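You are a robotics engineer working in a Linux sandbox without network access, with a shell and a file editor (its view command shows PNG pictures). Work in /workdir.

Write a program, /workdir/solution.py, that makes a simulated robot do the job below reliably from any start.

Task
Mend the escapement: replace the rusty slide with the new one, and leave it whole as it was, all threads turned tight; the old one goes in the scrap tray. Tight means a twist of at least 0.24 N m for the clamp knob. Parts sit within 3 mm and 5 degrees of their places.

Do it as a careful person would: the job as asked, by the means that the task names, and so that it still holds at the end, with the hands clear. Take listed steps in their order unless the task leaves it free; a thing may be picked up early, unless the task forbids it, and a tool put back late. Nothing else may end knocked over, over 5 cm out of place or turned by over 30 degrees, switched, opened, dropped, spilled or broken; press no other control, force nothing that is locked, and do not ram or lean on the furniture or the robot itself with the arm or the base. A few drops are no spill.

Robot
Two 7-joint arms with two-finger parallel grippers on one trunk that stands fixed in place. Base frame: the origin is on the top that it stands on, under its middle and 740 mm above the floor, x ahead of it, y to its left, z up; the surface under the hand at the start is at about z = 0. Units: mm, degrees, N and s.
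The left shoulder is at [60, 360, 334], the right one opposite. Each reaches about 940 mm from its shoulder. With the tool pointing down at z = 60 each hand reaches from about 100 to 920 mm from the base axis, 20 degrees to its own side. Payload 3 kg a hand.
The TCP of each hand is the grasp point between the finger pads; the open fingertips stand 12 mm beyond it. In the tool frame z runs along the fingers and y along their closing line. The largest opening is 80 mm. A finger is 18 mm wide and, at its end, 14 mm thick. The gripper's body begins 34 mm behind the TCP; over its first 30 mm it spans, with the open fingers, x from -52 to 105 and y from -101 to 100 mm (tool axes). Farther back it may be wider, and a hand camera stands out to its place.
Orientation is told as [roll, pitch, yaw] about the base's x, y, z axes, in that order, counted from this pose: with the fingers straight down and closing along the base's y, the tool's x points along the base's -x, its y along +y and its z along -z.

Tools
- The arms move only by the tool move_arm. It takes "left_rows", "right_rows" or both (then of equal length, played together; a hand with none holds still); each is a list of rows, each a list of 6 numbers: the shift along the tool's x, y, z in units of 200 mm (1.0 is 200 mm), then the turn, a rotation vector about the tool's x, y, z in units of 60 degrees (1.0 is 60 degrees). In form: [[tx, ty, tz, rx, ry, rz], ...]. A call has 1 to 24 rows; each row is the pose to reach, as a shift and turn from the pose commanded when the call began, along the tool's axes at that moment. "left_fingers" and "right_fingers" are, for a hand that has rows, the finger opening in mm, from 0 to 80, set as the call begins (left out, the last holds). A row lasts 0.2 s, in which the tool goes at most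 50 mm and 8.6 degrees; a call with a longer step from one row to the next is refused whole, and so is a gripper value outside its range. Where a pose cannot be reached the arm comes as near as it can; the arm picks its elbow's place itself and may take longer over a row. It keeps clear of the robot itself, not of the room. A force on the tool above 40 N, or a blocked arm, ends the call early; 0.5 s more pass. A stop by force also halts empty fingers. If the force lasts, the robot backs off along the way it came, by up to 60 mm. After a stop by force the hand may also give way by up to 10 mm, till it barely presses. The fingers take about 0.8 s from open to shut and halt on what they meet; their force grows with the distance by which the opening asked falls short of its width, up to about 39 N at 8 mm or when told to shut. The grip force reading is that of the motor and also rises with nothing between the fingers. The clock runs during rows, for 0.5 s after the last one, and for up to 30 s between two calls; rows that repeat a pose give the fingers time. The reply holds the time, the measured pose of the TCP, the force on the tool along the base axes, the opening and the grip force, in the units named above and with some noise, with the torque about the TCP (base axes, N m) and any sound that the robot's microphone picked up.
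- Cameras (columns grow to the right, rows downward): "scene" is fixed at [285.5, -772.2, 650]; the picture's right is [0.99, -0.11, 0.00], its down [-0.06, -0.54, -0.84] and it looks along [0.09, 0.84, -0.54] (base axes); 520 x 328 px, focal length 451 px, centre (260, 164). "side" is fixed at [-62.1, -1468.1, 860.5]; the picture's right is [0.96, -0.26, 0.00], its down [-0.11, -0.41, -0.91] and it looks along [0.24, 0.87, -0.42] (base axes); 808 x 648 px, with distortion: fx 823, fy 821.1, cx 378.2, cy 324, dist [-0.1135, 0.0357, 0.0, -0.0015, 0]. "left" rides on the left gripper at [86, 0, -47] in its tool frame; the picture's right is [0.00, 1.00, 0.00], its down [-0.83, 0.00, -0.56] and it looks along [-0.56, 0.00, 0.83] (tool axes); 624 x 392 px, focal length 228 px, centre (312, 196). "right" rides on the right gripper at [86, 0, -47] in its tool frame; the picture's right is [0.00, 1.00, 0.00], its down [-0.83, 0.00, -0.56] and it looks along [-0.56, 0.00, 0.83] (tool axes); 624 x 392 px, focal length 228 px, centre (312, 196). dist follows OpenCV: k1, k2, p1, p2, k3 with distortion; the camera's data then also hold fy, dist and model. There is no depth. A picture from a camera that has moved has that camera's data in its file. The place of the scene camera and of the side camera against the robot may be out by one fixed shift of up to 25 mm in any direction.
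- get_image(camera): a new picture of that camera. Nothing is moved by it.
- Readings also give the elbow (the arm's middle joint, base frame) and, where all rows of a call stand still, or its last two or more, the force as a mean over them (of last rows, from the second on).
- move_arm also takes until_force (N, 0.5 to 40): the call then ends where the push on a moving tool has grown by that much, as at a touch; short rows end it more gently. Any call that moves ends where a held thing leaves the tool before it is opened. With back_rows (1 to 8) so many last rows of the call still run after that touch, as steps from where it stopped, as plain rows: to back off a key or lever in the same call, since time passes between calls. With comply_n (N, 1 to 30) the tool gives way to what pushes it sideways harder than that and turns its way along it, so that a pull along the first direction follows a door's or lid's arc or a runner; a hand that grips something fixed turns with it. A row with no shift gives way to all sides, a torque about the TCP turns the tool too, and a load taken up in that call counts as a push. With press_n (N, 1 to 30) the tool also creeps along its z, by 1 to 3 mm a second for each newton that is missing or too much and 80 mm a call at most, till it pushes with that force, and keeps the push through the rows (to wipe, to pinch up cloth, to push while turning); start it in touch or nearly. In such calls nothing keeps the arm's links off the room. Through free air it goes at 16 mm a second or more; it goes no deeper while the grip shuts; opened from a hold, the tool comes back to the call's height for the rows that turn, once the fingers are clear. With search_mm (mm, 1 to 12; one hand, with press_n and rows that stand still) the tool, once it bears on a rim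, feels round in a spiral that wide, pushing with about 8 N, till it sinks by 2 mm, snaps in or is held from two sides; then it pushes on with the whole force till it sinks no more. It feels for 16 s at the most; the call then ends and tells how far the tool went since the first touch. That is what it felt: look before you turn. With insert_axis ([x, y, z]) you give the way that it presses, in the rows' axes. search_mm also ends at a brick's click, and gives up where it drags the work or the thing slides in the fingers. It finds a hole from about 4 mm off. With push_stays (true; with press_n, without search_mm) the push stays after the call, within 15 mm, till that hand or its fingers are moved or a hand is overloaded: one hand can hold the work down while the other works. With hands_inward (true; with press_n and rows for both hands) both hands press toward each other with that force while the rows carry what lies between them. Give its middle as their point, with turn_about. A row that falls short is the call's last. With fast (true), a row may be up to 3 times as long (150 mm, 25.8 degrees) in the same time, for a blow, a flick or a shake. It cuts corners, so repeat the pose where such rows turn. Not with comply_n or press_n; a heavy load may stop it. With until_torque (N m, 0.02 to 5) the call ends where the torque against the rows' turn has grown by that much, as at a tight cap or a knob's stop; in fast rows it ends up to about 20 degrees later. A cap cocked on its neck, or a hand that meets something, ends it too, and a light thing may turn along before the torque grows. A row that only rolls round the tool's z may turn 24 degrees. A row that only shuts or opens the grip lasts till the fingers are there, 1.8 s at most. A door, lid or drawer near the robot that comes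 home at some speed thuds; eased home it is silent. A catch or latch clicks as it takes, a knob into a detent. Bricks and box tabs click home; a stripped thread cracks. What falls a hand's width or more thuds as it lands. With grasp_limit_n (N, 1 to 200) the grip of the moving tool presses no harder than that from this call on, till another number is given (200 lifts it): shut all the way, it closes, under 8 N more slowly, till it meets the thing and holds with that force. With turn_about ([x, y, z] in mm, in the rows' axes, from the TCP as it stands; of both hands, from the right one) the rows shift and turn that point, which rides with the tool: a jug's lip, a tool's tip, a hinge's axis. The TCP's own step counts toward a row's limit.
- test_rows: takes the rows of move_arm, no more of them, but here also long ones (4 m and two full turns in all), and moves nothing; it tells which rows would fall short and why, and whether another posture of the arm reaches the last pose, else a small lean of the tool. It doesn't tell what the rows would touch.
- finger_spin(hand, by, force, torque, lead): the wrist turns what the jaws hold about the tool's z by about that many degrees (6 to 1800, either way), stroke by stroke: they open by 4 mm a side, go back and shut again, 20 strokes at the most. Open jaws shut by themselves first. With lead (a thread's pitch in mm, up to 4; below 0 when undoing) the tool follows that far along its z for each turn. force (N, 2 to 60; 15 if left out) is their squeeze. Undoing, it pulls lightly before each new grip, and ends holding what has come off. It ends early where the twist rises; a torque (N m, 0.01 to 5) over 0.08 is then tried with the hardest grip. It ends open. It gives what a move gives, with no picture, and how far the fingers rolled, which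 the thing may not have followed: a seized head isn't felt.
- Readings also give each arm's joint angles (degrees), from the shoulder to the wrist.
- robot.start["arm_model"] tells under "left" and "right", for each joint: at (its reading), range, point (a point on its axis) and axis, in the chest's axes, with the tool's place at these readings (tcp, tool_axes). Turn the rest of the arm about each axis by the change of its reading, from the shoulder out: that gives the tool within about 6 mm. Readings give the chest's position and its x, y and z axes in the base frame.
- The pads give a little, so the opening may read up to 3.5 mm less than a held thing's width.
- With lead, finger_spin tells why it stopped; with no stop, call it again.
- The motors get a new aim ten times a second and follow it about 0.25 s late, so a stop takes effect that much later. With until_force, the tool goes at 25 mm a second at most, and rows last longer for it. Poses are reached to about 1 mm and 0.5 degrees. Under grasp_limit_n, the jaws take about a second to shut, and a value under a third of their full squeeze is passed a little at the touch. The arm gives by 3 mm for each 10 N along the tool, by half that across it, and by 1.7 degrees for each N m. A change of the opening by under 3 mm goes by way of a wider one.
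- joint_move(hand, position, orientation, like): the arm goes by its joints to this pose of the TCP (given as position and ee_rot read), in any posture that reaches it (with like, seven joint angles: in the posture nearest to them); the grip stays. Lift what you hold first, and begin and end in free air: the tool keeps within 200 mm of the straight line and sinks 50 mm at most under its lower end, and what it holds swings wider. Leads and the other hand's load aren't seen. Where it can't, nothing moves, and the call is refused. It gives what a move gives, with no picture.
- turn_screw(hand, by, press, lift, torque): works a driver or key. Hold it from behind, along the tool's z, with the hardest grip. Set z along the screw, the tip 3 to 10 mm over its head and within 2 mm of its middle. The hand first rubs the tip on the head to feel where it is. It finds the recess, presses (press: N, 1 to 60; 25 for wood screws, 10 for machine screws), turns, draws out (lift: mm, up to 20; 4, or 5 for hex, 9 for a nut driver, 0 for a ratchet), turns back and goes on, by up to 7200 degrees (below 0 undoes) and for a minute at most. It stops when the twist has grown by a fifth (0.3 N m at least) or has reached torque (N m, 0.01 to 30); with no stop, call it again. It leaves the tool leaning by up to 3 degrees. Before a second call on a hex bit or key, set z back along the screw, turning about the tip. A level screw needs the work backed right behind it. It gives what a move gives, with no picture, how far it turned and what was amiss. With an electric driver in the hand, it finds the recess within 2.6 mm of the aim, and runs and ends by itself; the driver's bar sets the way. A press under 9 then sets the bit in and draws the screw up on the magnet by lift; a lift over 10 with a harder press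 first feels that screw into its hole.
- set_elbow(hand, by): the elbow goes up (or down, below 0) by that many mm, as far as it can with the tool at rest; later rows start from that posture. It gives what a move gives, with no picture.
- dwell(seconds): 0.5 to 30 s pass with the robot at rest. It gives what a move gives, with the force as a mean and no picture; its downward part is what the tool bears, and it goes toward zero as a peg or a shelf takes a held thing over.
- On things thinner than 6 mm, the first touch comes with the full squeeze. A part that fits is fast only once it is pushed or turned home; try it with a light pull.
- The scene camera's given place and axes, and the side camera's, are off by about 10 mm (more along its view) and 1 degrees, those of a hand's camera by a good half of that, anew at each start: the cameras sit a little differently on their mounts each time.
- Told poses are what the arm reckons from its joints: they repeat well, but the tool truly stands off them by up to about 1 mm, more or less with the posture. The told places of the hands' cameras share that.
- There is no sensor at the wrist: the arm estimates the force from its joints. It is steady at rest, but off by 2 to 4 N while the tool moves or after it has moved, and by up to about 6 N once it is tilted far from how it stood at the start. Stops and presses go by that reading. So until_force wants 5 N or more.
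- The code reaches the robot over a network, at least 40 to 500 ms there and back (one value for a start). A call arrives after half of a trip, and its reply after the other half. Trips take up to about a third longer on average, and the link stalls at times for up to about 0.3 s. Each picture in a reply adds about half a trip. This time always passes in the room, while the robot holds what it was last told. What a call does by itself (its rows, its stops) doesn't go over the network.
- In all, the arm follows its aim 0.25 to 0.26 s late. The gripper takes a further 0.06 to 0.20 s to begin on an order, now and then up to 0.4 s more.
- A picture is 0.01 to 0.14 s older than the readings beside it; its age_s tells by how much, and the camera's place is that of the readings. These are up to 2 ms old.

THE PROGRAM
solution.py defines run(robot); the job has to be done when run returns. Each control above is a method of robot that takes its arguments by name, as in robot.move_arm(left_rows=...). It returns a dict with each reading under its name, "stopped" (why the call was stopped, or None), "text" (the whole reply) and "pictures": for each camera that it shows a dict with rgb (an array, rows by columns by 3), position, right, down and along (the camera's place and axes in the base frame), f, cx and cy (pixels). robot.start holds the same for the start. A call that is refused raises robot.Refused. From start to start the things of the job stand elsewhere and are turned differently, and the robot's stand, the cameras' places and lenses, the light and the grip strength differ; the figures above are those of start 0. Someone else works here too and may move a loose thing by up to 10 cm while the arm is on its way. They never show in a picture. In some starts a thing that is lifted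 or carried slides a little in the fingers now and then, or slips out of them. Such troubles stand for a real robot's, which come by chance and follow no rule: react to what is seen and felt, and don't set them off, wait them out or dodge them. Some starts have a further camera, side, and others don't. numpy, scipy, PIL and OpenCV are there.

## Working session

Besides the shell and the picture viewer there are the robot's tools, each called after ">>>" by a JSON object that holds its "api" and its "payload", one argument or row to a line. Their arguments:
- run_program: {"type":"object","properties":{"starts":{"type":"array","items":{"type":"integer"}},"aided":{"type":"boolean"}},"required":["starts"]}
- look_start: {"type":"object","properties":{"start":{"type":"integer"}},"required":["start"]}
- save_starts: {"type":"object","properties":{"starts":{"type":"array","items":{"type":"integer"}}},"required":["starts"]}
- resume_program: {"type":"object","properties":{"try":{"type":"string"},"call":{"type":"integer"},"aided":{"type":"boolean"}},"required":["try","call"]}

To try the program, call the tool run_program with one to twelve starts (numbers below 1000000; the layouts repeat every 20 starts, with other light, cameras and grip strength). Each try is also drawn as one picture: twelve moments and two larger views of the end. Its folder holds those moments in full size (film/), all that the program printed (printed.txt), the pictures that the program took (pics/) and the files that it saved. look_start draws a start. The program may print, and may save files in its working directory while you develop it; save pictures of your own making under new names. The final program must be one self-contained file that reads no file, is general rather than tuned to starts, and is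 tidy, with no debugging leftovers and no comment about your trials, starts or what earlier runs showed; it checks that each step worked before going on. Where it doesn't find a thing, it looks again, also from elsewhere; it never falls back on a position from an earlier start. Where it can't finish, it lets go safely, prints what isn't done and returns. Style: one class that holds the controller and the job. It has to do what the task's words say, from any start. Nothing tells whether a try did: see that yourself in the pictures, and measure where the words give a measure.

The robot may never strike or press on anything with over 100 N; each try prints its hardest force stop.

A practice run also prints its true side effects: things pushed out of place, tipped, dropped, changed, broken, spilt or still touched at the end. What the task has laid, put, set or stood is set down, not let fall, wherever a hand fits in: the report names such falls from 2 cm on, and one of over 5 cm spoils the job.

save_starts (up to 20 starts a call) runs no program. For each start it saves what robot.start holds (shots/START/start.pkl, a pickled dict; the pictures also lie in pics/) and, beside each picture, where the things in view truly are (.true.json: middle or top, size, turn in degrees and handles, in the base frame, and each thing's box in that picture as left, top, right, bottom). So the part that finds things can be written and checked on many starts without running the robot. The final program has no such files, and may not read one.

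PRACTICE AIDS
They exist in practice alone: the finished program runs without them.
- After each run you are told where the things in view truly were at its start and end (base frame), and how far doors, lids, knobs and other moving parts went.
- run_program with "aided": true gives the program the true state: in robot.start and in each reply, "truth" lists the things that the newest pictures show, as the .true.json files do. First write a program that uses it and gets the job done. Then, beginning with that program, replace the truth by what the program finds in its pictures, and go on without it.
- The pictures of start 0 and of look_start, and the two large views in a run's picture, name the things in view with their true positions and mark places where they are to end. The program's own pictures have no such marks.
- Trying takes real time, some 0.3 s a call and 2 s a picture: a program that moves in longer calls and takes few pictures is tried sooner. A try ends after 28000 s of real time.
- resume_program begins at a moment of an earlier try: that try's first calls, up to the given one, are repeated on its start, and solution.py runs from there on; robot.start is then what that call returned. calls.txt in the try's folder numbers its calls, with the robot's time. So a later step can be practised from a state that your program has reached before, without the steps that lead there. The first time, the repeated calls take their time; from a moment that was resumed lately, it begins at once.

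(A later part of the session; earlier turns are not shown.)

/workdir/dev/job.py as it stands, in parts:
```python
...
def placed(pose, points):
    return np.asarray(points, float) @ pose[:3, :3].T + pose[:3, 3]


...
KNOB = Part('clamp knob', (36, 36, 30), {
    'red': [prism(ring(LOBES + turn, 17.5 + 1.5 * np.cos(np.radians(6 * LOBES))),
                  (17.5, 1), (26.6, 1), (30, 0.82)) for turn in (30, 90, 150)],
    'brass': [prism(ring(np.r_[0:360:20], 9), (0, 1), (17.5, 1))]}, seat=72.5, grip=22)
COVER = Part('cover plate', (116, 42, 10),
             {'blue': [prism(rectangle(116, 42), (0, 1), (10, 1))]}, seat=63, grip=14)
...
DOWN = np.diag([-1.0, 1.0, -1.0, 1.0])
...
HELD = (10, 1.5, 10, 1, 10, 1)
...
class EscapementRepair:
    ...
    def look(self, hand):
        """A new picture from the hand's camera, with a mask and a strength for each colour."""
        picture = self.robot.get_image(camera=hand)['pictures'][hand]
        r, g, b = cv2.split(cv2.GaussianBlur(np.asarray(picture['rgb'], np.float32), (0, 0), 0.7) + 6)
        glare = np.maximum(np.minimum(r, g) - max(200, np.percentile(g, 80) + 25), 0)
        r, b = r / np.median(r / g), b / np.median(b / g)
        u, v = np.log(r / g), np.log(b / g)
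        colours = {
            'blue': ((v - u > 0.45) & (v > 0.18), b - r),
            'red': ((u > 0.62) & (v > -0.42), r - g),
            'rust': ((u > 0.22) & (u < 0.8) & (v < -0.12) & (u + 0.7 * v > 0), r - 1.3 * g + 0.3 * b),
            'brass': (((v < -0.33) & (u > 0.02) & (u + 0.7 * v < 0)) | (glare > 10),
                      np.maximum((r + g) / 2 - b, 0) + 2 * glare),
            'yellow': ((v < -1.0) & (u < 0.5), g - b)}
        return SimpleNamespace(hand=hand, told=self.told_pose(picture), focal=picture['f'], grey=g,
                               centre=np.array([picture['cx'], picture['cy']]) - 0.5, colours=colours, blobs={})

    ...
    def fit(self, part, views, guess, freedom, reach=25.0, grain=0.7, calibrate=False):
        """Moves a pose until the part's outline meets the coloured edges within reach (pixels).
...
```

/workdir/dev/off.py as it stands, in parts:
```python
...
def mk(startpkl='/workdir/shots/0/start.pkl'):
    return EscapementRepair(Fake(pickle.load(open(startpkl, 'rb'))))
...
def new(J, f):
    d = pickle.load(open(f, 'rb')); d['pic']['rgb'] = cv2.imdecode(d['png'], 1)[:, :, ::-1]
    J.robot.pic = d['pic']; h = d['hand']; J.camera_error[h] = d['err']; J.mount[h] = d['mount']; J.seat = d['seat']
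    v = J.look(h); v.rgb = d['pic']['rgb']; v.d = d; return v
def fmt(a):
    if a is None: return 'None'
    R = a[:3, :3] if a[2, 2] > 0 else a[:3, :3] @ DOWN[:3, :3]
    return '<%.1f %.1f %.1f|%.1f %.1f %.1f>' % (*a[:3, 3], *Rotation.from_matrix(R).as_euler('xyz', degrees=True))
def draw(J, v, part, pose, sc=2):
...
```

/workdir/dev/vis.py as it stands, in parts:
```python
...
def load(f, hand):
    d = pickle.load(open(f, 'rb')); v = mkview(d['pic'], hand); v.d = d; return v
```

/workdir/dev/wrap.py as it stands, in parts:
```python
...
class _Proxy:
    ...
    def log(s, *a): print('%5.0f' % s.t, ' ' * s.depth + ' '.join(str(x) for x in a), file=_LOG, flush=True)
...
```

```bash
cd /workdir && cat dev/wrap.py; cat dev/off.py
```

```text
# ======== dev wrapper (not part of the final program)
import pickle as _pk, time as _tm, traceback as _tb
_LOG = open('log.txt', 'w')
def _fmt(a):
    if isinstance(a, Part): return a.name
    if isinstance(a, np.ndarray) and a.shape == (4, 4):
        R = a[:3, :3] if a[2, 2] > 0 else a[:3, :3] @ DOWN[:3, :3]
        return '<%.1f %.1f %.1f|%.1f %.1f %.1f%s>' % (*a[:3, 3], *Rotation.from_matrix(R).as_euler('xyz', degrees=True), '' if a[2, 2] > 0 else ' v')
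    if isinstance(a, SimpleNamespace): return 'view%s' % getattr(a, 'n', '')
    if isinstance(a, (list, tuple)): return '[' + ','.join(_fmt(x) for x in a[:5]) + (']' if len(a) <= 5 else '..]')
    if isinstance(a, (float, np.floating)): return '%.2f' % a
    if isinstance(a, np.ndarray): return str(np.round(a, 1).tolist()) if a.size < 8 else 'arr%s' % (a.shape,)
    return str(a)[:70]
class _Proxy:
    def __init__(s, r): s._r = r; s.start = r.start; s.Refused = r.Refused; s.n = 0; s.t = 0; s.depth = 0; s.truth = None; s.npic = 0
    def log(s, *a): print('%5.0f' % s.t, ' ' * s.depth + ' '.join(str(x) for x in a), file=_LOG, flush=True)
    def __getattr__(s, name):
        def f(**kw):
            rep = getattr(s._r, name)(**kw); s.n += 1
            s.t = rep.get('t', s.t)
            h = kw.get('hand') or ('left' if 'left_rows' in kw else 'right')
            if name == 'get_image':
                s.npic += 1
                s.last_pic = rep['pictures'][kw['camera']]
                if rep.get('truth'): s.truth = {t['name']: t for t in rep['truth'] if 'centre' in t}; s.log('   truth', [(k[:5], t['centre'], t['yaw'], t['tilt']) for k, t in s.truth.items() if k != 'leaflet'])
            elif name == 'test_rows':
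                s.log('#%d test' % s.n, h, rep['text'][:260].replace('\n', ' '))
            else:
                extra = [l for l in rep['text'].split('\n') if not l.startswith(('left', 'right', 'chest', 't:', 'stop', 'head', 'truth'))]
                s.log('#%d' % s.n, h[0].upper(), len(kw.get(h + '_rows', [])), {k: v for k, v in kw.items() if not k.endswith('rows')} or '', rep[h + '_position'], rep[h + '_ee_rot'], 'F', rep[h + '_force'], 'Tz', rep[h + '_ft_torque'][2], 'op', rep[h + '_opening'], rep[h + '_gripper_force'], 'j', [round(j) for j in rep[h + '_joint angles']], ('STOP ' + rep['stopped'][:110]) if rep.get('stopped') else '', extra or '')
            return rep
        return f
_QUIET = {'tcp', 'rows', 'play', 'move', 'polar', 'wrist_turn', 'obstacles', 'clearance', 'route', 'reaches', 'comfort', 'told_pose', 'camera', 'project', 'back_project', 'sample', 'blobs', 'off_outline', 'support', 'grip', 'opening', 'over_stud', 'feel_hold', 'set_fingers', 'make_room_for', 'look', 'rise', 'roll', 'oriented', 'go', 'markings', 'resting', 'hidden'}
def _wrap(name, fn):
    def g(self, *a, **k):
        px = self.robot
        if name == 'fit':
            t = _tm.process_time(); r = fn(self, *a, **k); px.log('fit', _fmt(a[0]), _fmt(a[1]), _fmt(a[2]), '->', _fmt(r), '%.1fs' % (_tm.process_time() - t)); return r
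        px.log('>', name, *[_fmt(x) for x in a], k or ''); px.depth += 1
        try: r = fn(self, *a, **k)
        except Exception as e:
            px.depth -= 1
            if not getattr(e, '_seen', 0): px.log('!! raised in', name, repr(e)); e._seen = 1
            raise
        px.depth -= 1
        if name == 'see_hold': px.log('< hold', _fmt(DOWN @ self.held.pose))
        elif name == 'calibrate': px.log('< calib', np.round(step_between(np.eye(4), self.camera_error[a[0]]), 2), _fmt(self.seat[a[0]]))
        elif name == 'map_leaflet': px.log('< leaflet', np.round(self.leaflet[[0, -1]]).tolist() if len(self.leaflet) else None)
        elif r is not None: px.log('<', name, _fmt(r))
        return r
    return g
for _n, _f in list(vars(EscapementRepair).items()):
    if callable(_f) and not isinstance(_f, staticmethod) and not _n.startswith('_') and _n not in _QUIET:
        setattr(EscapementRepair, _n, _wrap(_n, _f))
_look = EscapementRepair.look
def _look2(self, hand):
    v = _look(self, hand); px = self.robot; v.n = px.n
    _pk.dump({'pic': {k: x for k, x in px.last_pic.items() if k != 'rgb'}, 'hand': hand, 'err': self.camera_error[hand], 'mount': self.mount[hand], 'seat': self.seat, 'places': {p.name: x for p, x in self.places.items()}, 'truth': px.truth, 'held': self.held and (self.held.part.name, self.held.pose), 'png': cv2.imencode('.png', np.ascontiguousarray(px.last_pic['rgb'][:, :, ::-1]))[1]}, open('v%03d.pkl' % v.n, 'wb'))
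    return v
EscapementRepair.look = _look2
def run(robot):
    px = _Proxy(robot)
    try: EscapementRepair(px).run()
    except Exception:
        px.log(_tb.format_exc()); print(_tb.format_exc()[-300:])
    print('t', px.t, 'calls', px.n)
"""offline helpers: import job with a fake robot"""
import sys, pickle, numpy as np, cv2
sys.path.insert(0, '/workdir/dev')
from job import *
np.set_printoptions(precision=2, suppress=True, linewidth=200)
class Fake:
    def __init__(s, start): s.start = start; s.pic = None
    def get_image(s, camera): return {'pictures': {camera: s.pic}}
def mk(startpkl='/workdir/shots/0/start.pkl'):
    return EscapementRepair(Fake(pickle.load(open(startpkl, 'rb'))))
def old(J, f, hand):
    d = pickle.load(open(f, 'rb')); J.robot.pic = d['pic']; v = J.look(hand); v.rgb = d['pic']['rgb']; v.d = d; return v
def new(J, f):
    d = pickle.load(open(f, 'rb')); d['pic']['rgb'] = cv2.imdecode(d['png'], 1)[:, :, ::-1]
    J.robot.pic = d['pic']; h = d['hand']; J.camera_error[h] = d['err']; J.mount[h] = d['mount']; J.seat = d['seat']
    v = J.look(h); v.rgb = d['pic']['rgb']; v.d = d; return v
def fmt(a):
    if a is None: return 'None'
    R = a[:3, :3] if a[2, 2] > 0 else a[:3, :3] @ DOWN[:3, :3]
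    return '<%.1f %.1f %.1f|%.1f %.1f %.1f>' % (*a[:3, 3], *Rotation.from_matrix(R).as_euler('xyz', degrees=True))
def draw(J, v, part, pose, sc=2):
    im = cv2.resize(np.ascontiguousarray(v.rgb[:, :, ::-1]), None, fx=sc, fy=sc, interpolation=cv2.INTER_CUBIC)
    for colour, pieces in part.solids.items():
        for e in J.blobs(v, colour):
            for p in e: cv2.circle(im, tuple(int(t) for t in (p + .5) * sc), 0, (255, 0, 255), -1)
        if pose is not None:
            for q in pieces: cv2.polylines(im, [cv2.convexHull(((J.project(v, placed(pose, q)) + .5) * sc).astype(np.int32))], True, (0, 255, 0), 1)
    return im
```

```bash
cd /workdir && for s in 0 1; do echo == $s; grep -v -e truth -e ' fit ' runs/013_start$s/log.txt | grep -v '^ *File\|^    ' | tail -22 | cut -c1-260; done
```

```text
== 0
  300      < hold <-1.6 -0.4 -21.1|-1.1 -0.1 -89.9>
  301      #168 L 3  [179.6, -208.6, 29.0] [0.1, -1.2, 89.9] F [1.1, 0.0, -2.0] Tz 0.07 op 75.7 38.9 j [58, 38, 19, 117, -24, 30, -176]  
  301      > feel left <179.6 -208.8 11.2|0.1 -1.1 90.1 v> {'force': 7}
  303       #169 L 6 {'until_force': 7} [179.9, -209.0, 22.9] [0.0, -1.2, 90.0] F [0.4, 1.1, -2.8] Tz -0.04 op 75.7 39.1 j [58, 39, 19, 116, -24, 30, -175] STOP stopped in row 4 (left hand): the force on the tool changed by as much as was asked; the commanded 
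  303      < feel True
  303      > let_go 
  304       #170 L 1 {'grasp_limit_n': 200.0, 'left_fingers': 80.0} [179.9, -209.1, 23.0] [-0.1, -1.2, 89.9] F [0.3, 1.3, 0.2] Tz -0.02 op 80.0 0.1 j [58, 39, 19, 116, -24, 30, -175]  
  306      #171 L 5  [179.4, -208.7, 90.2] [-0.1, -1.2, 90.0] F [-0.4, 0.0, 0.6] Tz -0.06 op 80.0 0.0 j [54, 30, 24, 119, -21, 36, -178]  
  306    > pick_up new slide [[right,180],[left,0]] 
  306     > choose_grip new slide [[right,180],[left,0]] 
  306      #172 test left left hand would fall short: row 3, 4, 5, 6, 7, 8, 9, 10, 11, 12, 13, 14, 15, 16, 17, 18, 19, 20, 21, 22 (row 3: the arm would meet the robot's body; short by 0.0 mm and 8.0 degrees; another posture of the arm reaches the last pose)
  306      #173 test left left hand would fall short: row 3, 4, 5, 6, 7, 8, 9, 10, 11, 12, 13, 14, 15, 16, 17, 18, 19, 20, 21, 22 (row 3: the arm would meet the robot's body; short by 0.0 mm and 8.0 degrees; another posture of the arm reaches the last pose)
  306      #174 test left left hand would fall short: row 3, 4, 5, 6, 7, 8, 9, 10 (row 3: the arm would meet the robot's body; short by 0.0 mm and 5.0 degrees; another posture of the arm reaches the last pose)
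  306      #175 test left left hand would fall short: row 3, 4, 5, 6, 7, 8, 9, 10, 11, 12, 13, 14, 15, 16 (row 3: the arm would meet the robot's body; short by 0.0 mm and 7.0 degrees; another posture of the arm reaches the last pose)
  306      #176 test left every row is in reach
  306     < choose_grip [left,90]
  306     > travel left <180.0 -210.0 107.0|0.0 0.0 90.2 v> {'fingers': 80}
  307      #177 L 6 {'left_fingers': 80.0} [179.5, -209.0, 91.2] [-0.1, -1.2, 90.0] F [-0.4, 0.2, 0.7] Tz -0.12 op 80.0 0.1 j [54, 30, 24, 119, -21, 36, -178]  
  307     !! raised in travel RuntimeError('the left hand did not arrive (out of reach)')
  307 Traceback (most recent call last):
RuntimeError: the left hand did not arrive (out of reach)

== 1
  226      #124 L 6 {'until_force': 7} [449.2, -240.6, 30.6] [0.2, 0.2, 1.0] F [-0.6, 0.9, 1.5] Tz -0.02 op 34.6 37.8 j [50, 54, 9, 82, -11, 45, 64] STOP stopped in row 5 (left hand): the force on the tool changed by as much as was asked; the commanded pose no
  226     < feel True
  226     > let_go 
  227      #125 L 1 {'grasp_limit_n': 200.0, 'left_fingers': 58.0} [449.2, -240.5, 30.5] [0.2, 0.3, 1.0] F [-0.5, 0.6, 0.9] Tz 0.03 op 57.6 0.1 j [50, 54, 9, 82, -11, 45, 64]  
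  229     #126 L 4  [449.2, -239.8, 90.1] [0.2, 0.2, 1.0] F [-1.5, -0.3, 0.7] Tz 0.04 op 57.6 0.1 j [49, 47, 10, 85, -10, 49, 63]  
  229  > take_off_cover 
  229   > lift_off left cover plate 
  229    > travel left <290.6 -120.3 110.0|0.0 0.0 -89.3 v> {'fingers': np.float64(64.0)}
  233     #127 L 19 {'left_fingers': 64.0} [289.8, -120.2, 109.8] [-0.1, -0.1, -89.1] F [-0.9, 1.0, 1.2] Tz -0.03 op 63.7 0.1 j [33, 22, 30, 130, -20, 32, -11]  
  234    #128 L 2  [290.6, -120.7, 96.9] [-0.1, -0.1, -89.2] F [-1.1, 0.0, 2.0] Tz 0.06 op 63.7 0.1 j [34, 24, 29, 130, -22, 31, -10]  
  234    > feel left <290.6 -120.3 77.0|0.0 0.0 -89.3 v> {'force': 10}
  236     #129 L 6 {'until_force': 10} [290.7, -120.5, 76.6] [-0.1, -0.1, -89.1] F [-0.4, -0.5, 0.2] Tz 0.02 op 63.7 0.2 j [36, 26, 27, 130, -24, 29, -8]  
  236    < feel False
  236    > close_on left cover plate 0 
  239     #131 L 1 {'grasp_limit_n': 200.0, 'left_fingers': 0.0} [290.7, -120.6, 76.8] [0.0, -0.1, -89.1] F [0.2, -0.8, 0.0] Tz 0.0 op 41.9 37.5 j [36, 26, 27, 130, -24, 29, -8]  
  241    #132 L 7 {'until_force': 20} [290.3, -120.0, 109.9] [0.0, -0.1, -89.1] F [-0.6, -1.8, 0.1] Tz -0.13 op 41.9 38.1 j [33, 22, 30, 130, -20, 32, -11]  
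  241   > set_aside 
  241    > carry_over [] 
  241    !! raised in carry_over RuntimeError('there is no place in reach for the cover plate')
  241 Traceback (most recent call last):
RuntimeError: there is no place in reach for the cover plate
```

```bash
cd /workdir && for s in 2 9; do echo == $s; grep -v -e truth runs/013_start$s/log.txt | grep -v '^ *File\|^    ' | tail -20 | cut -c1-260; done
```

```text
== 2
  193     #118 L 5 {'until_force': 8} [342.0, -70.2, 116.5] [-0.1, 0.1, -28.7] F [1.1, 0.2, -2.7] Tz -0.08 op 34.8 35.7 j [37, 16, 18, 134, -10, 30, 35]  
  193    < feel False
  193   < knob_is_free True
  193   > set_aside 
  193    > carry_over [<180.0 -150.0 0.0|0.0 0.0 0.1>,<300.0 -270.0 0.0|0.0 0.0 -44.9>,<180.0 -180.0 0.0|0.0 0.0 0.1>,<270.0 -270.0 0.0|0.0 0.0 -44.9>,<330.0 -270.0 0.0|0.0 0.0 -44.9>..] 
  193     #119 test left every row is in reach
  193     > travel left <180.0 -150.0 67.0|0.0 0.0 0.1 v> 
  199      #120 L 17  [180.9, -150.3, 66.8] [-0.2, 0.1, -0.3] F [-1.7, 0.0, -0.2] Tz -0.17 op 34.8 36.2 j [58, 25, 17, 132, -17, 25, 88]  
  199    < carry_over <180.0 -150.0 0.0|0.0 0.0 0.1>
  199    > put_down <180.0 -150.0 0.0|0.0 0.0 0.1> 
  199     > see_hold 
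  199      fit clamp knob [view121] <180.7 -150.4 45.0|-0.2 0.1 -0.3> -> [<186.8 -149.4 43.2|-0.3 -3.1 -1.8>,0.46] 0.2s
  199      fit clamp knob [view121] <170.7 -150.3 45.0|-0.2 0.1 -0.3> -> [<186.4 -149.5 43.3|-0.3 -2.6 -2.4>,0.50] 0.1s
  199      fit clamp knob [view121] <190.7 -150.4 45.0|-0.2 0.1 -0.3> -> [<186.9 -149.4 43.1|-0.2 -3.2 -1.5>,0.44] 0.2s
  199      fit clamp knob [view121] <175.0 -150.3 45.8|-0.2 15.1 -0.3> -> [<185.8 -149.8 43.6|-0.6 -1.7 -3.5>,0.39] 0.2s
  199      fit clamp knob [view121] <186.4 -150.4 45.7|-0.2 -14.9 -0.2> -> [<186.6 -149.3 43.4|-0.4 -3.4 -0.3>,0.42] 0.2s
  199     !! raised in see_hold RuntimeError('the clamp knob is not seen in the fingers')
  199 Traceback (most recent call last):
RuntimeError: the clamp knob is not seen in the fingers

== 9
  243    < feel False
  243    fit cover plate [view129] <289.9 29.9 63.0|0.0 0.0 -89.6> -> [<290.1 30.2 63.0|0.0 0.0 -89.5>,0.95] 0.0s
  243    > close_on left cover plate 0 
  245     #130 L 1 {'grasp_limit_n': 200.0, 'left_fingers': 0.0} [290.1, 30.3, 76.8] [0.3, -0.1, -89.4] F [0.6, 1.2, 0.5] Tz 0.09 op 41.9 30.9 j [11, 13, 38, 154, -28, 17, -14]  
  248    #131 L 7 {'until_force': 20} [290.0, 30.4, 109.7] [0.2, 0.0, -89.4] F [1.7, 0.4, -0.3] Tz 0.12 op 41.9 31.0 j [4, 5, 49, 156, -10, 21, -27]  
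  248   > set_aside 
  248    > carry_over [<420.0 -150.0 0.0|0.0 0.0 -134.5>,<420.0 -90.0 0.0|0.0 0.0 -89.5>,<180.0 -150.0 0.0|0.0 0.0 -44.5>,<180.0 -150.0 0.0|0.0 0.0 0.5>,<420.0 -150.0 0.0|0.0 0.0 -179.5>..] 
  248     #132 test left every row is in reach
  248     > travel left <420.0 -150.0 59.0|0.0 0.0 -134.5 v> 
  253      #133 L 19  [419.1, -150.2, 59.5] [-0.2, -0.1, -134.5] F [1.3, -0.4, -0.4] Tz 0.05 op 41.7 30.8 j [18, 45, 38, 107, -41, 42, -54]  
  253    < carry_over <420.0 -150.0 0.0|0.0 0.0 -134.5>
  253    > put_down <420.0 -150.0 0.0|0.0 0.0 -134.5> 
  253     > see_hold 
  253      fit cover plate [view134] <418.6 -150.4 45.7|-0.2 -0.2 -134.4> -> [<418.6 -150.3 39.6|-0.2 -0.8 -134.0>,0.95] 0.1s
  253     < hold <-0.1 -0.1 -20.1|0.0 -0.6 0.3>
  255     #135 L 3  [419.7, -150.6, 36.1] [0.0, 0.2, -134.9] F [1.5, 0.6, 0.9] Tz 0.05 op 0.0 24.2 j [20, 48, 36, 106, -43, 40, -54] STOP stopped in row 3 (left hand): the held thing left the tool; the commanded pose is now the measured one 
  255    !! raised in put_down RuntimeError('the left hand did not arrive (stopped in row 3 (left hand): the held thing left the tool; the commanded pose is now the measured one)')
  255 Traceback (most recent call last):
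RuntimeError: the left hand did not arrive (stopped in row 3 (left hand): the held thing left the tool; the commanded pose is now the measured one)
```

```bash
cd /workdir && grep truth runs/013_start9/log.txt | tail -3 | cut -c1-400; grep truth runs/013_start2/log.txt | tail -2 | cut -c1-400; tail -30 runs/013_start9/printed.txt | cut -c1-300; ls runs/013_start9 runs/013_start2 | tr '\n' ' '; cd dev; cat > t6.py <<'E'
from off import *
J=mk()
ims=[]
for f,part in (('../runs/013_start2/v121.pkl',KNOB),('../runs/013_start9/v134.pkl',COVER)):
    v=new(J,f); tool=v.told@inv(J.mount[v.hand])
    p,s=J.fit(part,[v],tool@v.d['held'][1],HELD); print(fmt(p),s)
    ims.append(draw(J,v,part,p,3)[300:1176,500:1400])
cv2.imwrite('../v/a.png',np.hstack(ims))
E
python3 t6.py
```

```text
  229         truth [('new s', [478.0, 17.0, 10.0], 80.0, 0), ('cover', [290.0, 30.0, 68.0], -90.0, 0), ('clamp', [298.0, -179.0, 52.0], 76.0, 9), ('rusty', [290.0, 30.0, 52.0], -90.0, 0)]
  243       truth [('new s', [478.0, 17.0, 10.0], 80.0, 0), ('cover', [290.0, 30.0, 68.0], -90.0, 0), ('clamp', [297.0, -179.0, 15.0], 75.0, 0), ('rusty', [290.0, 30.0, 52.0], -90.0, 0), ('scrap', [260.0, 310.0, 15.0], -90.0, 0)]
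  253         truth [('new s', [478.0, 17.0, 10.0], 80.0, 0), ('cover', [419.0, -151.0, 44.0], -135.0, 0), ('clamp', [297.0, -179.0, 15.0], 75.0, 0), ('rusty', [290.0, 30.0, 52.0], -90.0, 0)]
   58       truth [('new s', [475.0, -187.0, 10.0], 31.0, 0), ('cover', [340.0, -70.0, 68.0], -90.0, 0), ('clamp', [340.0, -70.0, 87.0], -90.0, 0), ('scrap', [310.0, 210.0, 15.0], -90.0, 0)]
  199         truth [('new s', [475.0, -187.0, 10.0], 31.0, 0), ('cover', [340.0, -70.0, 68.0], -90.0, 0), ('clamp', [182.0, -150.0, 59.0], 117.0, 0), ('scrap', [310.0, 210.0, 15.0], -90.0, 0)]
^^^^^^^^^^^^^^^^^^^^^^^^^
  File "solution.py", line 187, in go
    raise RuntimeError(f'the {hand} hand did not arrive ({stopped or "out of reach"})')
RuntimeError: the left hand did not arrive (stopped in row 3 (left hand): the held thing left the tool; the commanded pose is now the measured one)

t 255.3 calls 135
runs/013_start2: calls.txt film film.png log.txt pics printed.txt solution.py v003.pkl v005.pkl v007.pkl v009.pkl v011.pkl v014.pkl v016.pkl v020.pkl v022.pkl v025.pkl v027.pkl v029.pkl v121.pkl  runs/013_start9: calls.txt film film.png log.txt pics printed.txt solution.py v003.pkl v005.pkl v007.pkl v009.pkl v011.pkl v014.pkl v016.pkl v020.pkl v022.pkl v025.pkl v027.pkl v029.pkl v121.pkl v129.pkl v134.pkl <186.5 -149.4 43.4|-0.4 -3.2 -0.2> 0.42860563382499217
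<418.6 -150.3 39.6|-0.2 -0.8 -134.0> 0.945035589891957
```

View /workdir/v/a.png

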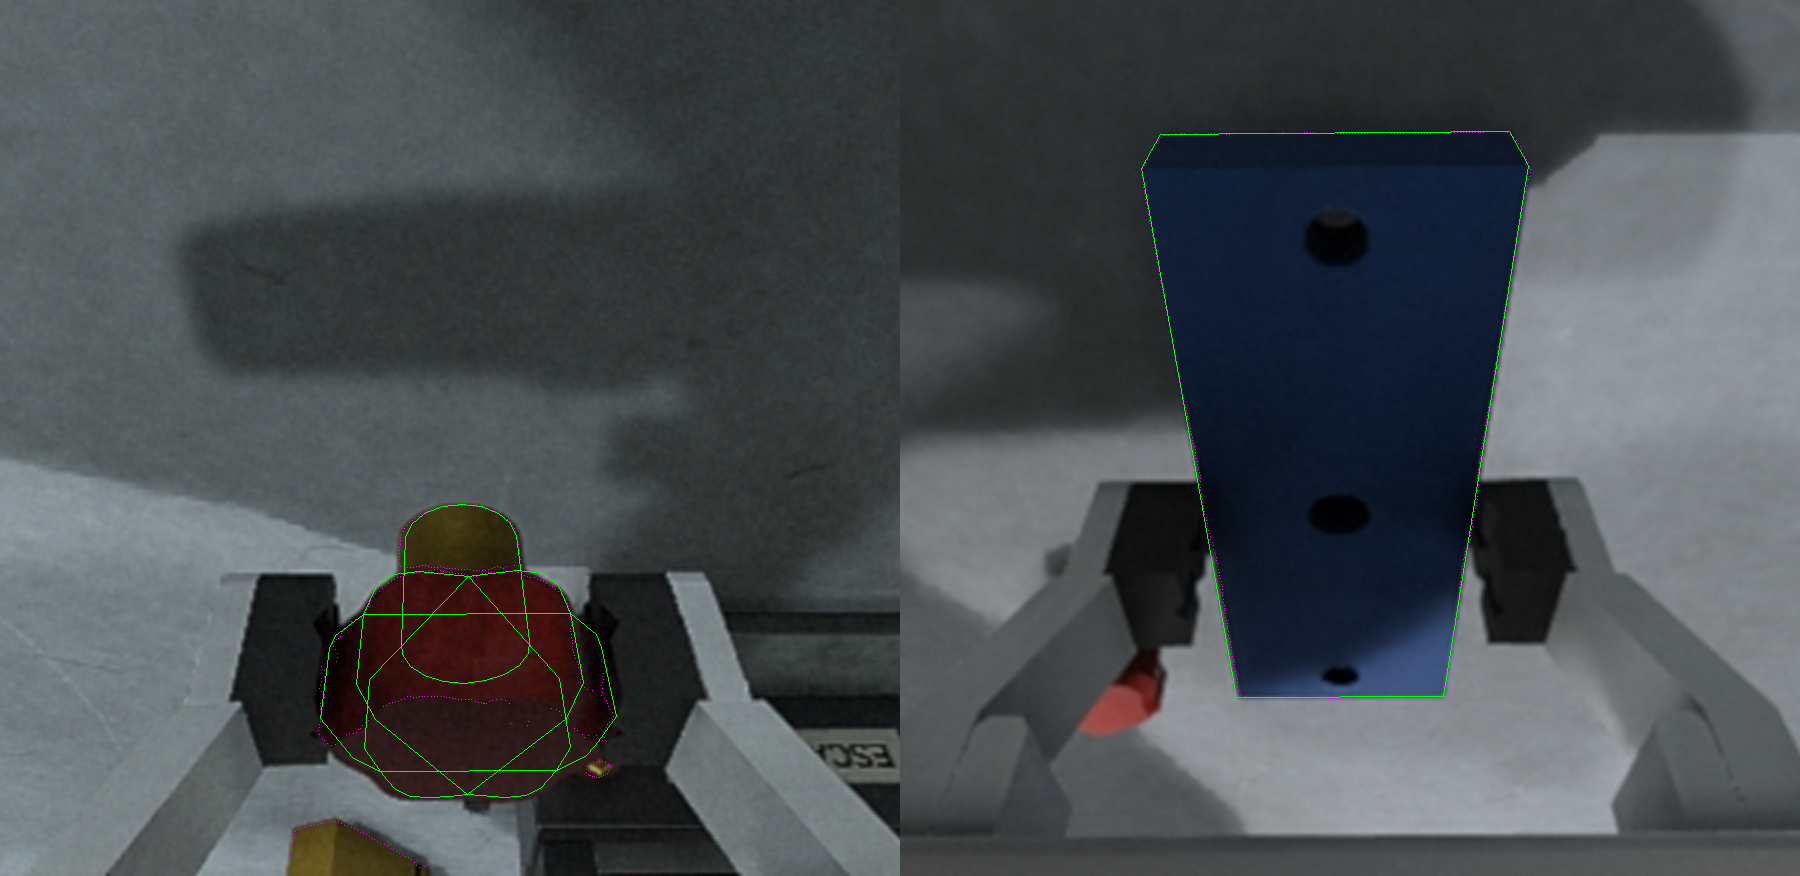

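```bash
cd /workdir/dev && cat > t6.py <<'E'
from off import *
import json,glob
J=mk()
v=new(J,'../runs/013_start2/v121.pkl')
r,g,b=cv2.split(cv2.GaussianBlur(np.asarray(v.rgb,np.float32),(0,0),.7)+6)
r,b=r/np.median(r/g),b/np.median(b/g); u,w=np.log(r/g),np.log(b/g)
for y in range(262,372,8): print(y,[ (round(float(u[y,x]),2),round(float(w[y,x]),2),int(g[y,x])) for x in (290,322,350)])
for s in range(20):
    T={}
    for f in glob.glob(f'../shots/{s}/pics/*.true.json'):
        d=json.load(open(f))
        for t in (d if isinstance(d,list) else d['things']): T[t['name']]=t
    if s==0: print([{k:x for k,x in t.items() if k!='box'} for t in T.values()][:8])
E
python3 t6.py; sed -n 1,40p t5.py
```

```text
262 [(0.0, 0.01, 96), (-0.0, 0.02, 96), (0.01, -0.0, 92)]
270 [(-0.01, 0.0, 102), (0.24, -0.85, 57), (0.01, 0.01, 96)]
278 [(-0.0, 0.01, 100), (0.27, -0.91, 54), (-0.01, -0.0, 96)]
286 [(0.0, 0.01, 144), (0.27, -0.84, 45), (0.0, 0.02, 98)]
294 [(0.01, 0.01, 146), (1.01, -0.15, 24), (0.21, 0.0, 83)]
302 [(0.94, -0.09, 20), (1.13, -0.12, 24), (1.27, -0.12, 21)]
310 [(1.08, -0.14, 18), (1.2, -0.14, 22), (1.34, -0.16, 20)]
318 [(1.18, -0.11, 14), (1.07, -0.13, 26), (1.25, -0.16, 22)]
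326 [(0.98, -0.15, 17), (1.16, -0.14, 20), (1.13, -0.22, 20)]
334 [(0.84, -0.14, 18), (0.64, -0.1, 25), (0.89, -0.0, 22)]
342 [(0.56, -0.04, 31), (0.52, -0.09, 28), (0.54, -0.05, 31)]
350 [(0.57, -0.06, 31), (0.53, -0.04, 32), (0.5, -0.08, 33)]
358 [(0.34, 0.0, 42), (0.6, -0.07, 31), (0.49, -0.06, 36)]
366 [(-0.01, -0.0, 143), (0.32, -0.04, 38), (0.01, -0.05, 35)]
[{'name': 'new slide', 'centre': [241.0, -173.0, 10.0], 'size': [76.0, 24.0, 20.0], 'yaw': 3.0, 'tilt': 0, 'foot_top_z': [0.0, 20.0]}, {'name': 'cover plate', 'centre': [240.0, -20.0, 68.0], 'size': [116.0, 42.0, 10.0], 'yaw': -90.0, 'tilt': 0, 'foot_top_z': [63.0, 73.0]}, {'name': 'clamp knob', 'centre': [240.0, -20.0, 87.0], 'size': [36.0, 36.0, 29.0], 'yaw': -90.0, 'tilt': 0, 'foot_top_z': [72.0, 101.0]}, {'name': 'scrap tray', 'centre': [210.0, 260.0, 15.0], 'size': [150.0, 110.0, 30.0], 'yaw': -90.0, 'tilt': 0, 'foot_top_z': [0.0, 30.0]}, {'name': 'leaflet', 'centre': [447.0, 195.0, 133.0], 'size': [420.0, 193.0, 265.0], 'yaw': -74.0, 'tilt': 0, 'foot_top_z': [0.0, 265.0]}]
from off import *
import time
rng=np.random.default_rng(1)
for n in (14,21,22,29,32,36,38,39):
    D=f'/workdir/runs/012_start{n}/'; J=mk(D+'start.pkl'); T=pickle.load(open(D+'truth.pkl','rb')); K=frame(*T['cover plate']['centre'][:2],0,-90)
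    t=time.time()
    views=[old(J,D+f'sv{i}.pkl','right') for i in (1,0,2)]
    seat=J.find_seat(views); print(n,fmt(inv(K)@seat))
    for h in ('left','right'):
        V=[old(J,D+f'{h}{i}.pkl',h) for i in (0,1,3,2)]
        g=K@frame(*rng.uniform(-15,15,2),63,rng.uniform(-2,2))
        c,s=J.fit(COVER,V,g,LYING,reach=50,calibrate=True); J.seat[h]=raised(c,-63)
        print('  ',h,fmt(inv(K)@c),round(s,2),step_between(np.eye(4),J.camera_error[h]))
    J.map_leaflet(views); L=T['leaflet']; F=frame(*L['centre'][:2],0,L['yaw']+90)
    q=placed(inv(F),J.leaflet); print('   leaflet',q[0],q[-1],'ridge at',q[q[:,2]>269,0].min().round(), 'stud gap', (placed(inv(F),K[None,:3,3])[0]).round())
    for part in (TRAY,NEW_SLIDE):
        if part.name not in T: continue
        S=T[part.name]; F=frame(*S['centre'][:2],0,S['yaw']); o=[]
        for v in views:
            p=J.spot(part,[v]); o.append(None if p is None else fmt(inv(F)@p).replace(' 0.0|0.0 0.0','').replace(' 0.0|0.0 -0.0','')+'%.2f'%J.support(part,v,p,2.5)+(str(J.markings(part,v,p)) if part is NEW_SLIDE else ''))
        print('  ',part.name,o)
    print('   others',[[fmt(J.spot(p,[v])) for v in views] for p in (OLD_SLIDE,KNOB,COVER)],round(time.time()-t,1))
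```

```bash
cd /workdir/dev && python3 - <<'E'
s=open('job.py').read()
s=s.replace("""((u > 0.62) & (v > -0.42), r - g)""","""((u > 0.3) & (v > -0.3 * u - 0.02), r - g)""")
s=s.replace("""((u > 0.22) & (u < 0.8) & (v < -0.12) & (u + 0.7 * v > 0)""","""((u > 0.22) & (u < 0.8) & (v < -0.4 * u) & (u + 0.7 * v > 0)""")
open('job.py','w').write(s)
E
grep -h "fit clamp knob" ../runs/013_start*/log.txt | cut -c1-170
cat > t6.py <<'E'
from off import *
import glob,re
J=mk(); ims=[]
for s in (0,1,2,9):
  for f in sorted(glob.glob(f'../runs/013_start{s}/v*.pkl')):
    d=pickle.load(open(f,'rb'))
    if d['held'] and d['held'][0]=='clamp knob':
        v=new(J,f); tool=v.told@inv(J.mount[v.hand]); t=d['truth']['clamp knob']
        for fr in ((10,1.5,10,1,10,20),(10,1.5,10,0,0,20)):
            p,q=J.fit(KNOB,[v],tool@d['held'][1],fr); print(s,fmt(DOWN@inv(tool)@p),placed(p,[[0,0,15]]),round(q,2),t['centre'],t['tilt'])
            if fr[3]: ims.append(draw(J,v,KNOB,p,4)[950:1568,950:1600])
cv2.imwrite('../v/a.png',np.vstack([np.hstack(ims[:2]),np.hstack(ims[2:])]))
E
python3 t6.py
```

```text
   13     fit clamp knob [view5,view3,view7] <240.0 -24.4 72.5|0.0 0.0 119.7> -> [<239.9 -24.9 69.2|0.0 0.0 90.5>,0.96] 0.1s
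   13     fit clamp knob [view5,view3,view7] <240.0 -24.4 72.5|0.0 0.0 139.7> -> [<239.9 -24.9 69.2|0.0 0.0 150.4>,0.96] 0.1s
   13     fit clamp knob [view5,view3,view7] <240.0 -24.4 72.5|0.0 0.0 159.7> -> [<239.9 -24.9 69.2|0.0 0.0 150.5>,0.96] 0.1s
   61    fit clamp knob [view29] <239.6 -20.4 75.5|0.0 0.0 -110.0> -> [<239.4 -19.5 73.2|0.0 0.0 -89.3>,0.93] 0.1s
   61    fit clamp knob [view29] <239.6 -20.4 75.5|0.0 0.0 -90.0> -> [<239.4 -19.5 73.2|0.0 0.0 -89.2>,0.93] 0.1s
   61    fit clamp knob [view29] <239.6 -20.4 75.5|0.0 0.0 -70.0> -> [<239.4 -19.5 73.2|0.0 0.0 -89.1>,0.93] 0.1s
  206      fit clamp knob [view121] <388.6 -180.4 44.1|-0.3 0.1 -45.0> -> [<389.8 -182.5 42.2|-0.2 -5.4 -39.4>,0.91] 0.1s
   14     fit clamp knob [view5,view3,view7] <296.2 -123.7 72.5|0.0 0.0 123.6> -> [<294.4 -122.1 80.2|0.0 0.0 150.3>,0.96] 0.1s
   14     fit clamp knob [view5,view3,view7] <296.2 -123.7 72.5|0.0 0.0 143.6> -> [<294.4 -122.1 80.1|0.0 0.0 150.4>,0.96] 0.1s
   14     fit clamp knob [view5,view3,view7] <296.2 -123.7 72.5|0.0 0.0 163.6> -> [<294.5 -122.1 80.0|0.0 0.0 150.7>,0.96] 0.1s
   68    fit clamp knob [view30] <290.6 -120.3 75.5|0.0 0.0 -109.3> -> [<290.4 -120.1 72.6|0.0 0.0 -88.9>,0.95] 0.1s
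   68    fit clamp knob [view30] <290.6 -120.3 75.5|0.0 0.0 -89.3> -> [<290.4 -120.1 72.6|0.0 0.0 -88.8>,0.95] 0.1s
   68    fit clamp knob [view30] <290.6 -120.3 75.5|0.0 0.0 -69.3> -> [<290.4 -120.2 72.6|0.0 0.0 -88.7>,0.95] 0.1s
  222      fit clamp knob [view122] <450.3 -239.9 45.3|-0.1 -0.1 0.5> -> [<451.8 -240.0 36.2|-0.1 -1.1 0.4>,0.77] 0.1s
  222      fit clamp knob [view122] <440.3 -240.0 45.3|-0.1 -0.1 0.5> -> [<451.8 -240.0 36.2|-0.2 -1.0 0.4>,0.77] 0.1s
  222      fit clamp knob [view122] <460.3 -239.8 45.3|-0.1 -0.1 0.5> -> [<451.7 -240.0 36.2|-0.2 -0.1 -0.4>,0.77] 0.2s
  222      fit clamp knob [view122] <444.6 -240.0 46.0|-0.1 14.9 0.5> -> [<451.6 -240.0 36.3|-0.2 -0.4 0.0>,0.77] 0.1s
  222      fit clamp knob [view122] <456.0 -239.9 46.1|-0.1 -15.1 0.5> -> [<451.9 -240.0 36.2|-0.1 -1.1 0.4>,0.77] 0.1s
   11     fit clamp knob [view5,view3,view7] <340.5 -76.5 72.5|0.0 0.0 119.3> -> [<337.0 -76.3 82.9|0.0 0.0 149.4>,0.96] 0.2s
   11     fit clamp knob [view5,view3,view7] <340.5 -76.5 72.5|0.0 0.0 139.3> -> [<337.0 -76.3 82.9|0.0 0.0 149.4>,0.96] 0.1s
   11     fit clamp knob [view5,view3,view7] <340.5 -76.5 72.5|0.0 0.0 159.3> -> [<337.0 -76.3 83.0|0.0 0.0 149.4>,0.96] 0.1s
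   58    fit clamp knob [view29] <340.9 -69.7 75.5|0.0 0.0 -109.9> -> [<340.8 -69.5 72.6|0.0 0.0 -89.0>,0.96] 0.1s
   58    fit clamp knob [view29] <340.9 -69.7 75.5|0.0 0.0 -89.9> -> [<340.8 -69.4 72.6|0.0 0.0 -88.9>,0.95] 0.1s
   58    fit clamp knob [view29] <340.9 -69.7 75.5|0.0 0.0 -69.9> -> [<340.8 -69.4 72.6|0.0 0.0 -88.8>,0.95] 0.1s
  199      fit clamp knob [view121] <180.7 -150.4 45.0|-0.2 0.1 -0.3> -> [<186.8 -149.4 43.2|-0.3 -3.1 -1.8>,0.46] 0.2s
  199      fit clamp knob [view121] <170.7 -150.3 45.0|-0.2 0.1 -0.3> -> [<186.4 -149.5 43.3|-0.3 -2.6 -2.4>,0.50] 0.1s
  199      fit clamp knob [view121] <190.7 -150.4 45.0|-0.2 0.1 -0.3> -> [<186.9 -149.4 43.1|-0.2 -3.2 -1.5>,0.44] 0.2s
  199      fit clamp knob [view121] <175.0 -150.3 45.8|-0.2 15.1 -0.3> -> [<185.8 -149.8 43.6|-0.6 -1.7 -3.5>,0.39] 0.2s
  199      fit clamp knob [view121] <186.4 -150.4 45.7|-0.2 -14.9 -0.2> -> [<186.6 -149.3 43.4|-0.4 -3.4 -0.3>,0.42] 0.2s
   13     fit clamp knob [view5,view3,view7] <297.0 46.7 72.5|0.0 0.0 60.7> -> [<295.6 42.1 80.7|0.0 0.0 90.0>,0.96] 0.2s
   13     fit clamp knob [view5,view3,view7] <297.0 46.7 72.5|0.0 0.0 80.7> -> [<295.6 42.1 80.7|0.0 0.0 90.0>,0.96] 0.1s
   13     fit clamp knob [view5,view3,view7] <297.0 46.7 72.5|0.0 0.0 100.7> -> [<295.6 42.2 80.7|0.0 0.0 90.3>,0.96] 0.1s
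   66    fit clamp knob [view29] <289.9 29.9 75.5|0.0 0.0 -109.6> -> [<289.6 30.9 73.5|0.0 0.0 -88.1>,0.92] 0.1s
   66    fit clamp knob [view29] <289.9 29.9 75.5|0.0 0.0 -89.6> -> [<289.6 30.9 73.5|0.0 0.0 -88.0>,0.92] 0.1s
   66    fit clamp knob [view29] <289.9 29.9 75.5|0.0 0.0 -69.6> -> [<289.6 30.9 73.5|0.0 0.0 -87.9>,0.91] 0.1s
  229      fit clamp knob [view121] <298.2 -180.4 45.1|-0.4 0.1 -44.6> -> [<300.4 -183.0 36.8|-0.8 -10.0 -42.8>,0.87] 0.1s
0 <2.1 -0.7 -23.8|0.2 -5.6 4.0> [[ 388.47 -181.48   57.27]] 0.95 [388.0, -179.0, 58.0] 4
0 <-1.7 -0.6 -22.3|0.0 0.0 3.4> [[ 387.01 -179.56   58.81]] 0.69 [388.0, -179.0, 58.0] 4
1 <1.2 -0.0 -30.8|-0.1 -0.8 -0.6> [[ 451.2  -239.93   51.53]] 0.9 [450.0, -240.0, 51.0] 0
1 <0.5 -0.1 -30.5|0.0 0.0 -0.8> [[ 450.74 -239.99   51.78]] 0.88 [450.0, -240.0, 51.0] 0
2 <3.2 0.7 -22.0|-0.2 -1.5 -1.6> [[ 183.53 -149.54   59.95]] 0.8 [182.0, -150.0, 59.0] 0
2 <2.2 0.7 -21.7|0.0 0.0 -2.0> [[ 182.92 -149.62   60.28]] 0.78 [182.0, -150.0, 59.0] 0
9 <3.0 -0.1 -30.0|-0.5 -10.0 2.2> [[ 298.48 -180.75   51.89]] 0.94 [298.0, -179.0, 52.0] 9
9 <-1.3 -0.2 -28.7|0.0 0.0 2.8> [[ 297.17 -179.63   53.38]] 0.51 [298.0, -179.0, 52.0] 9
```

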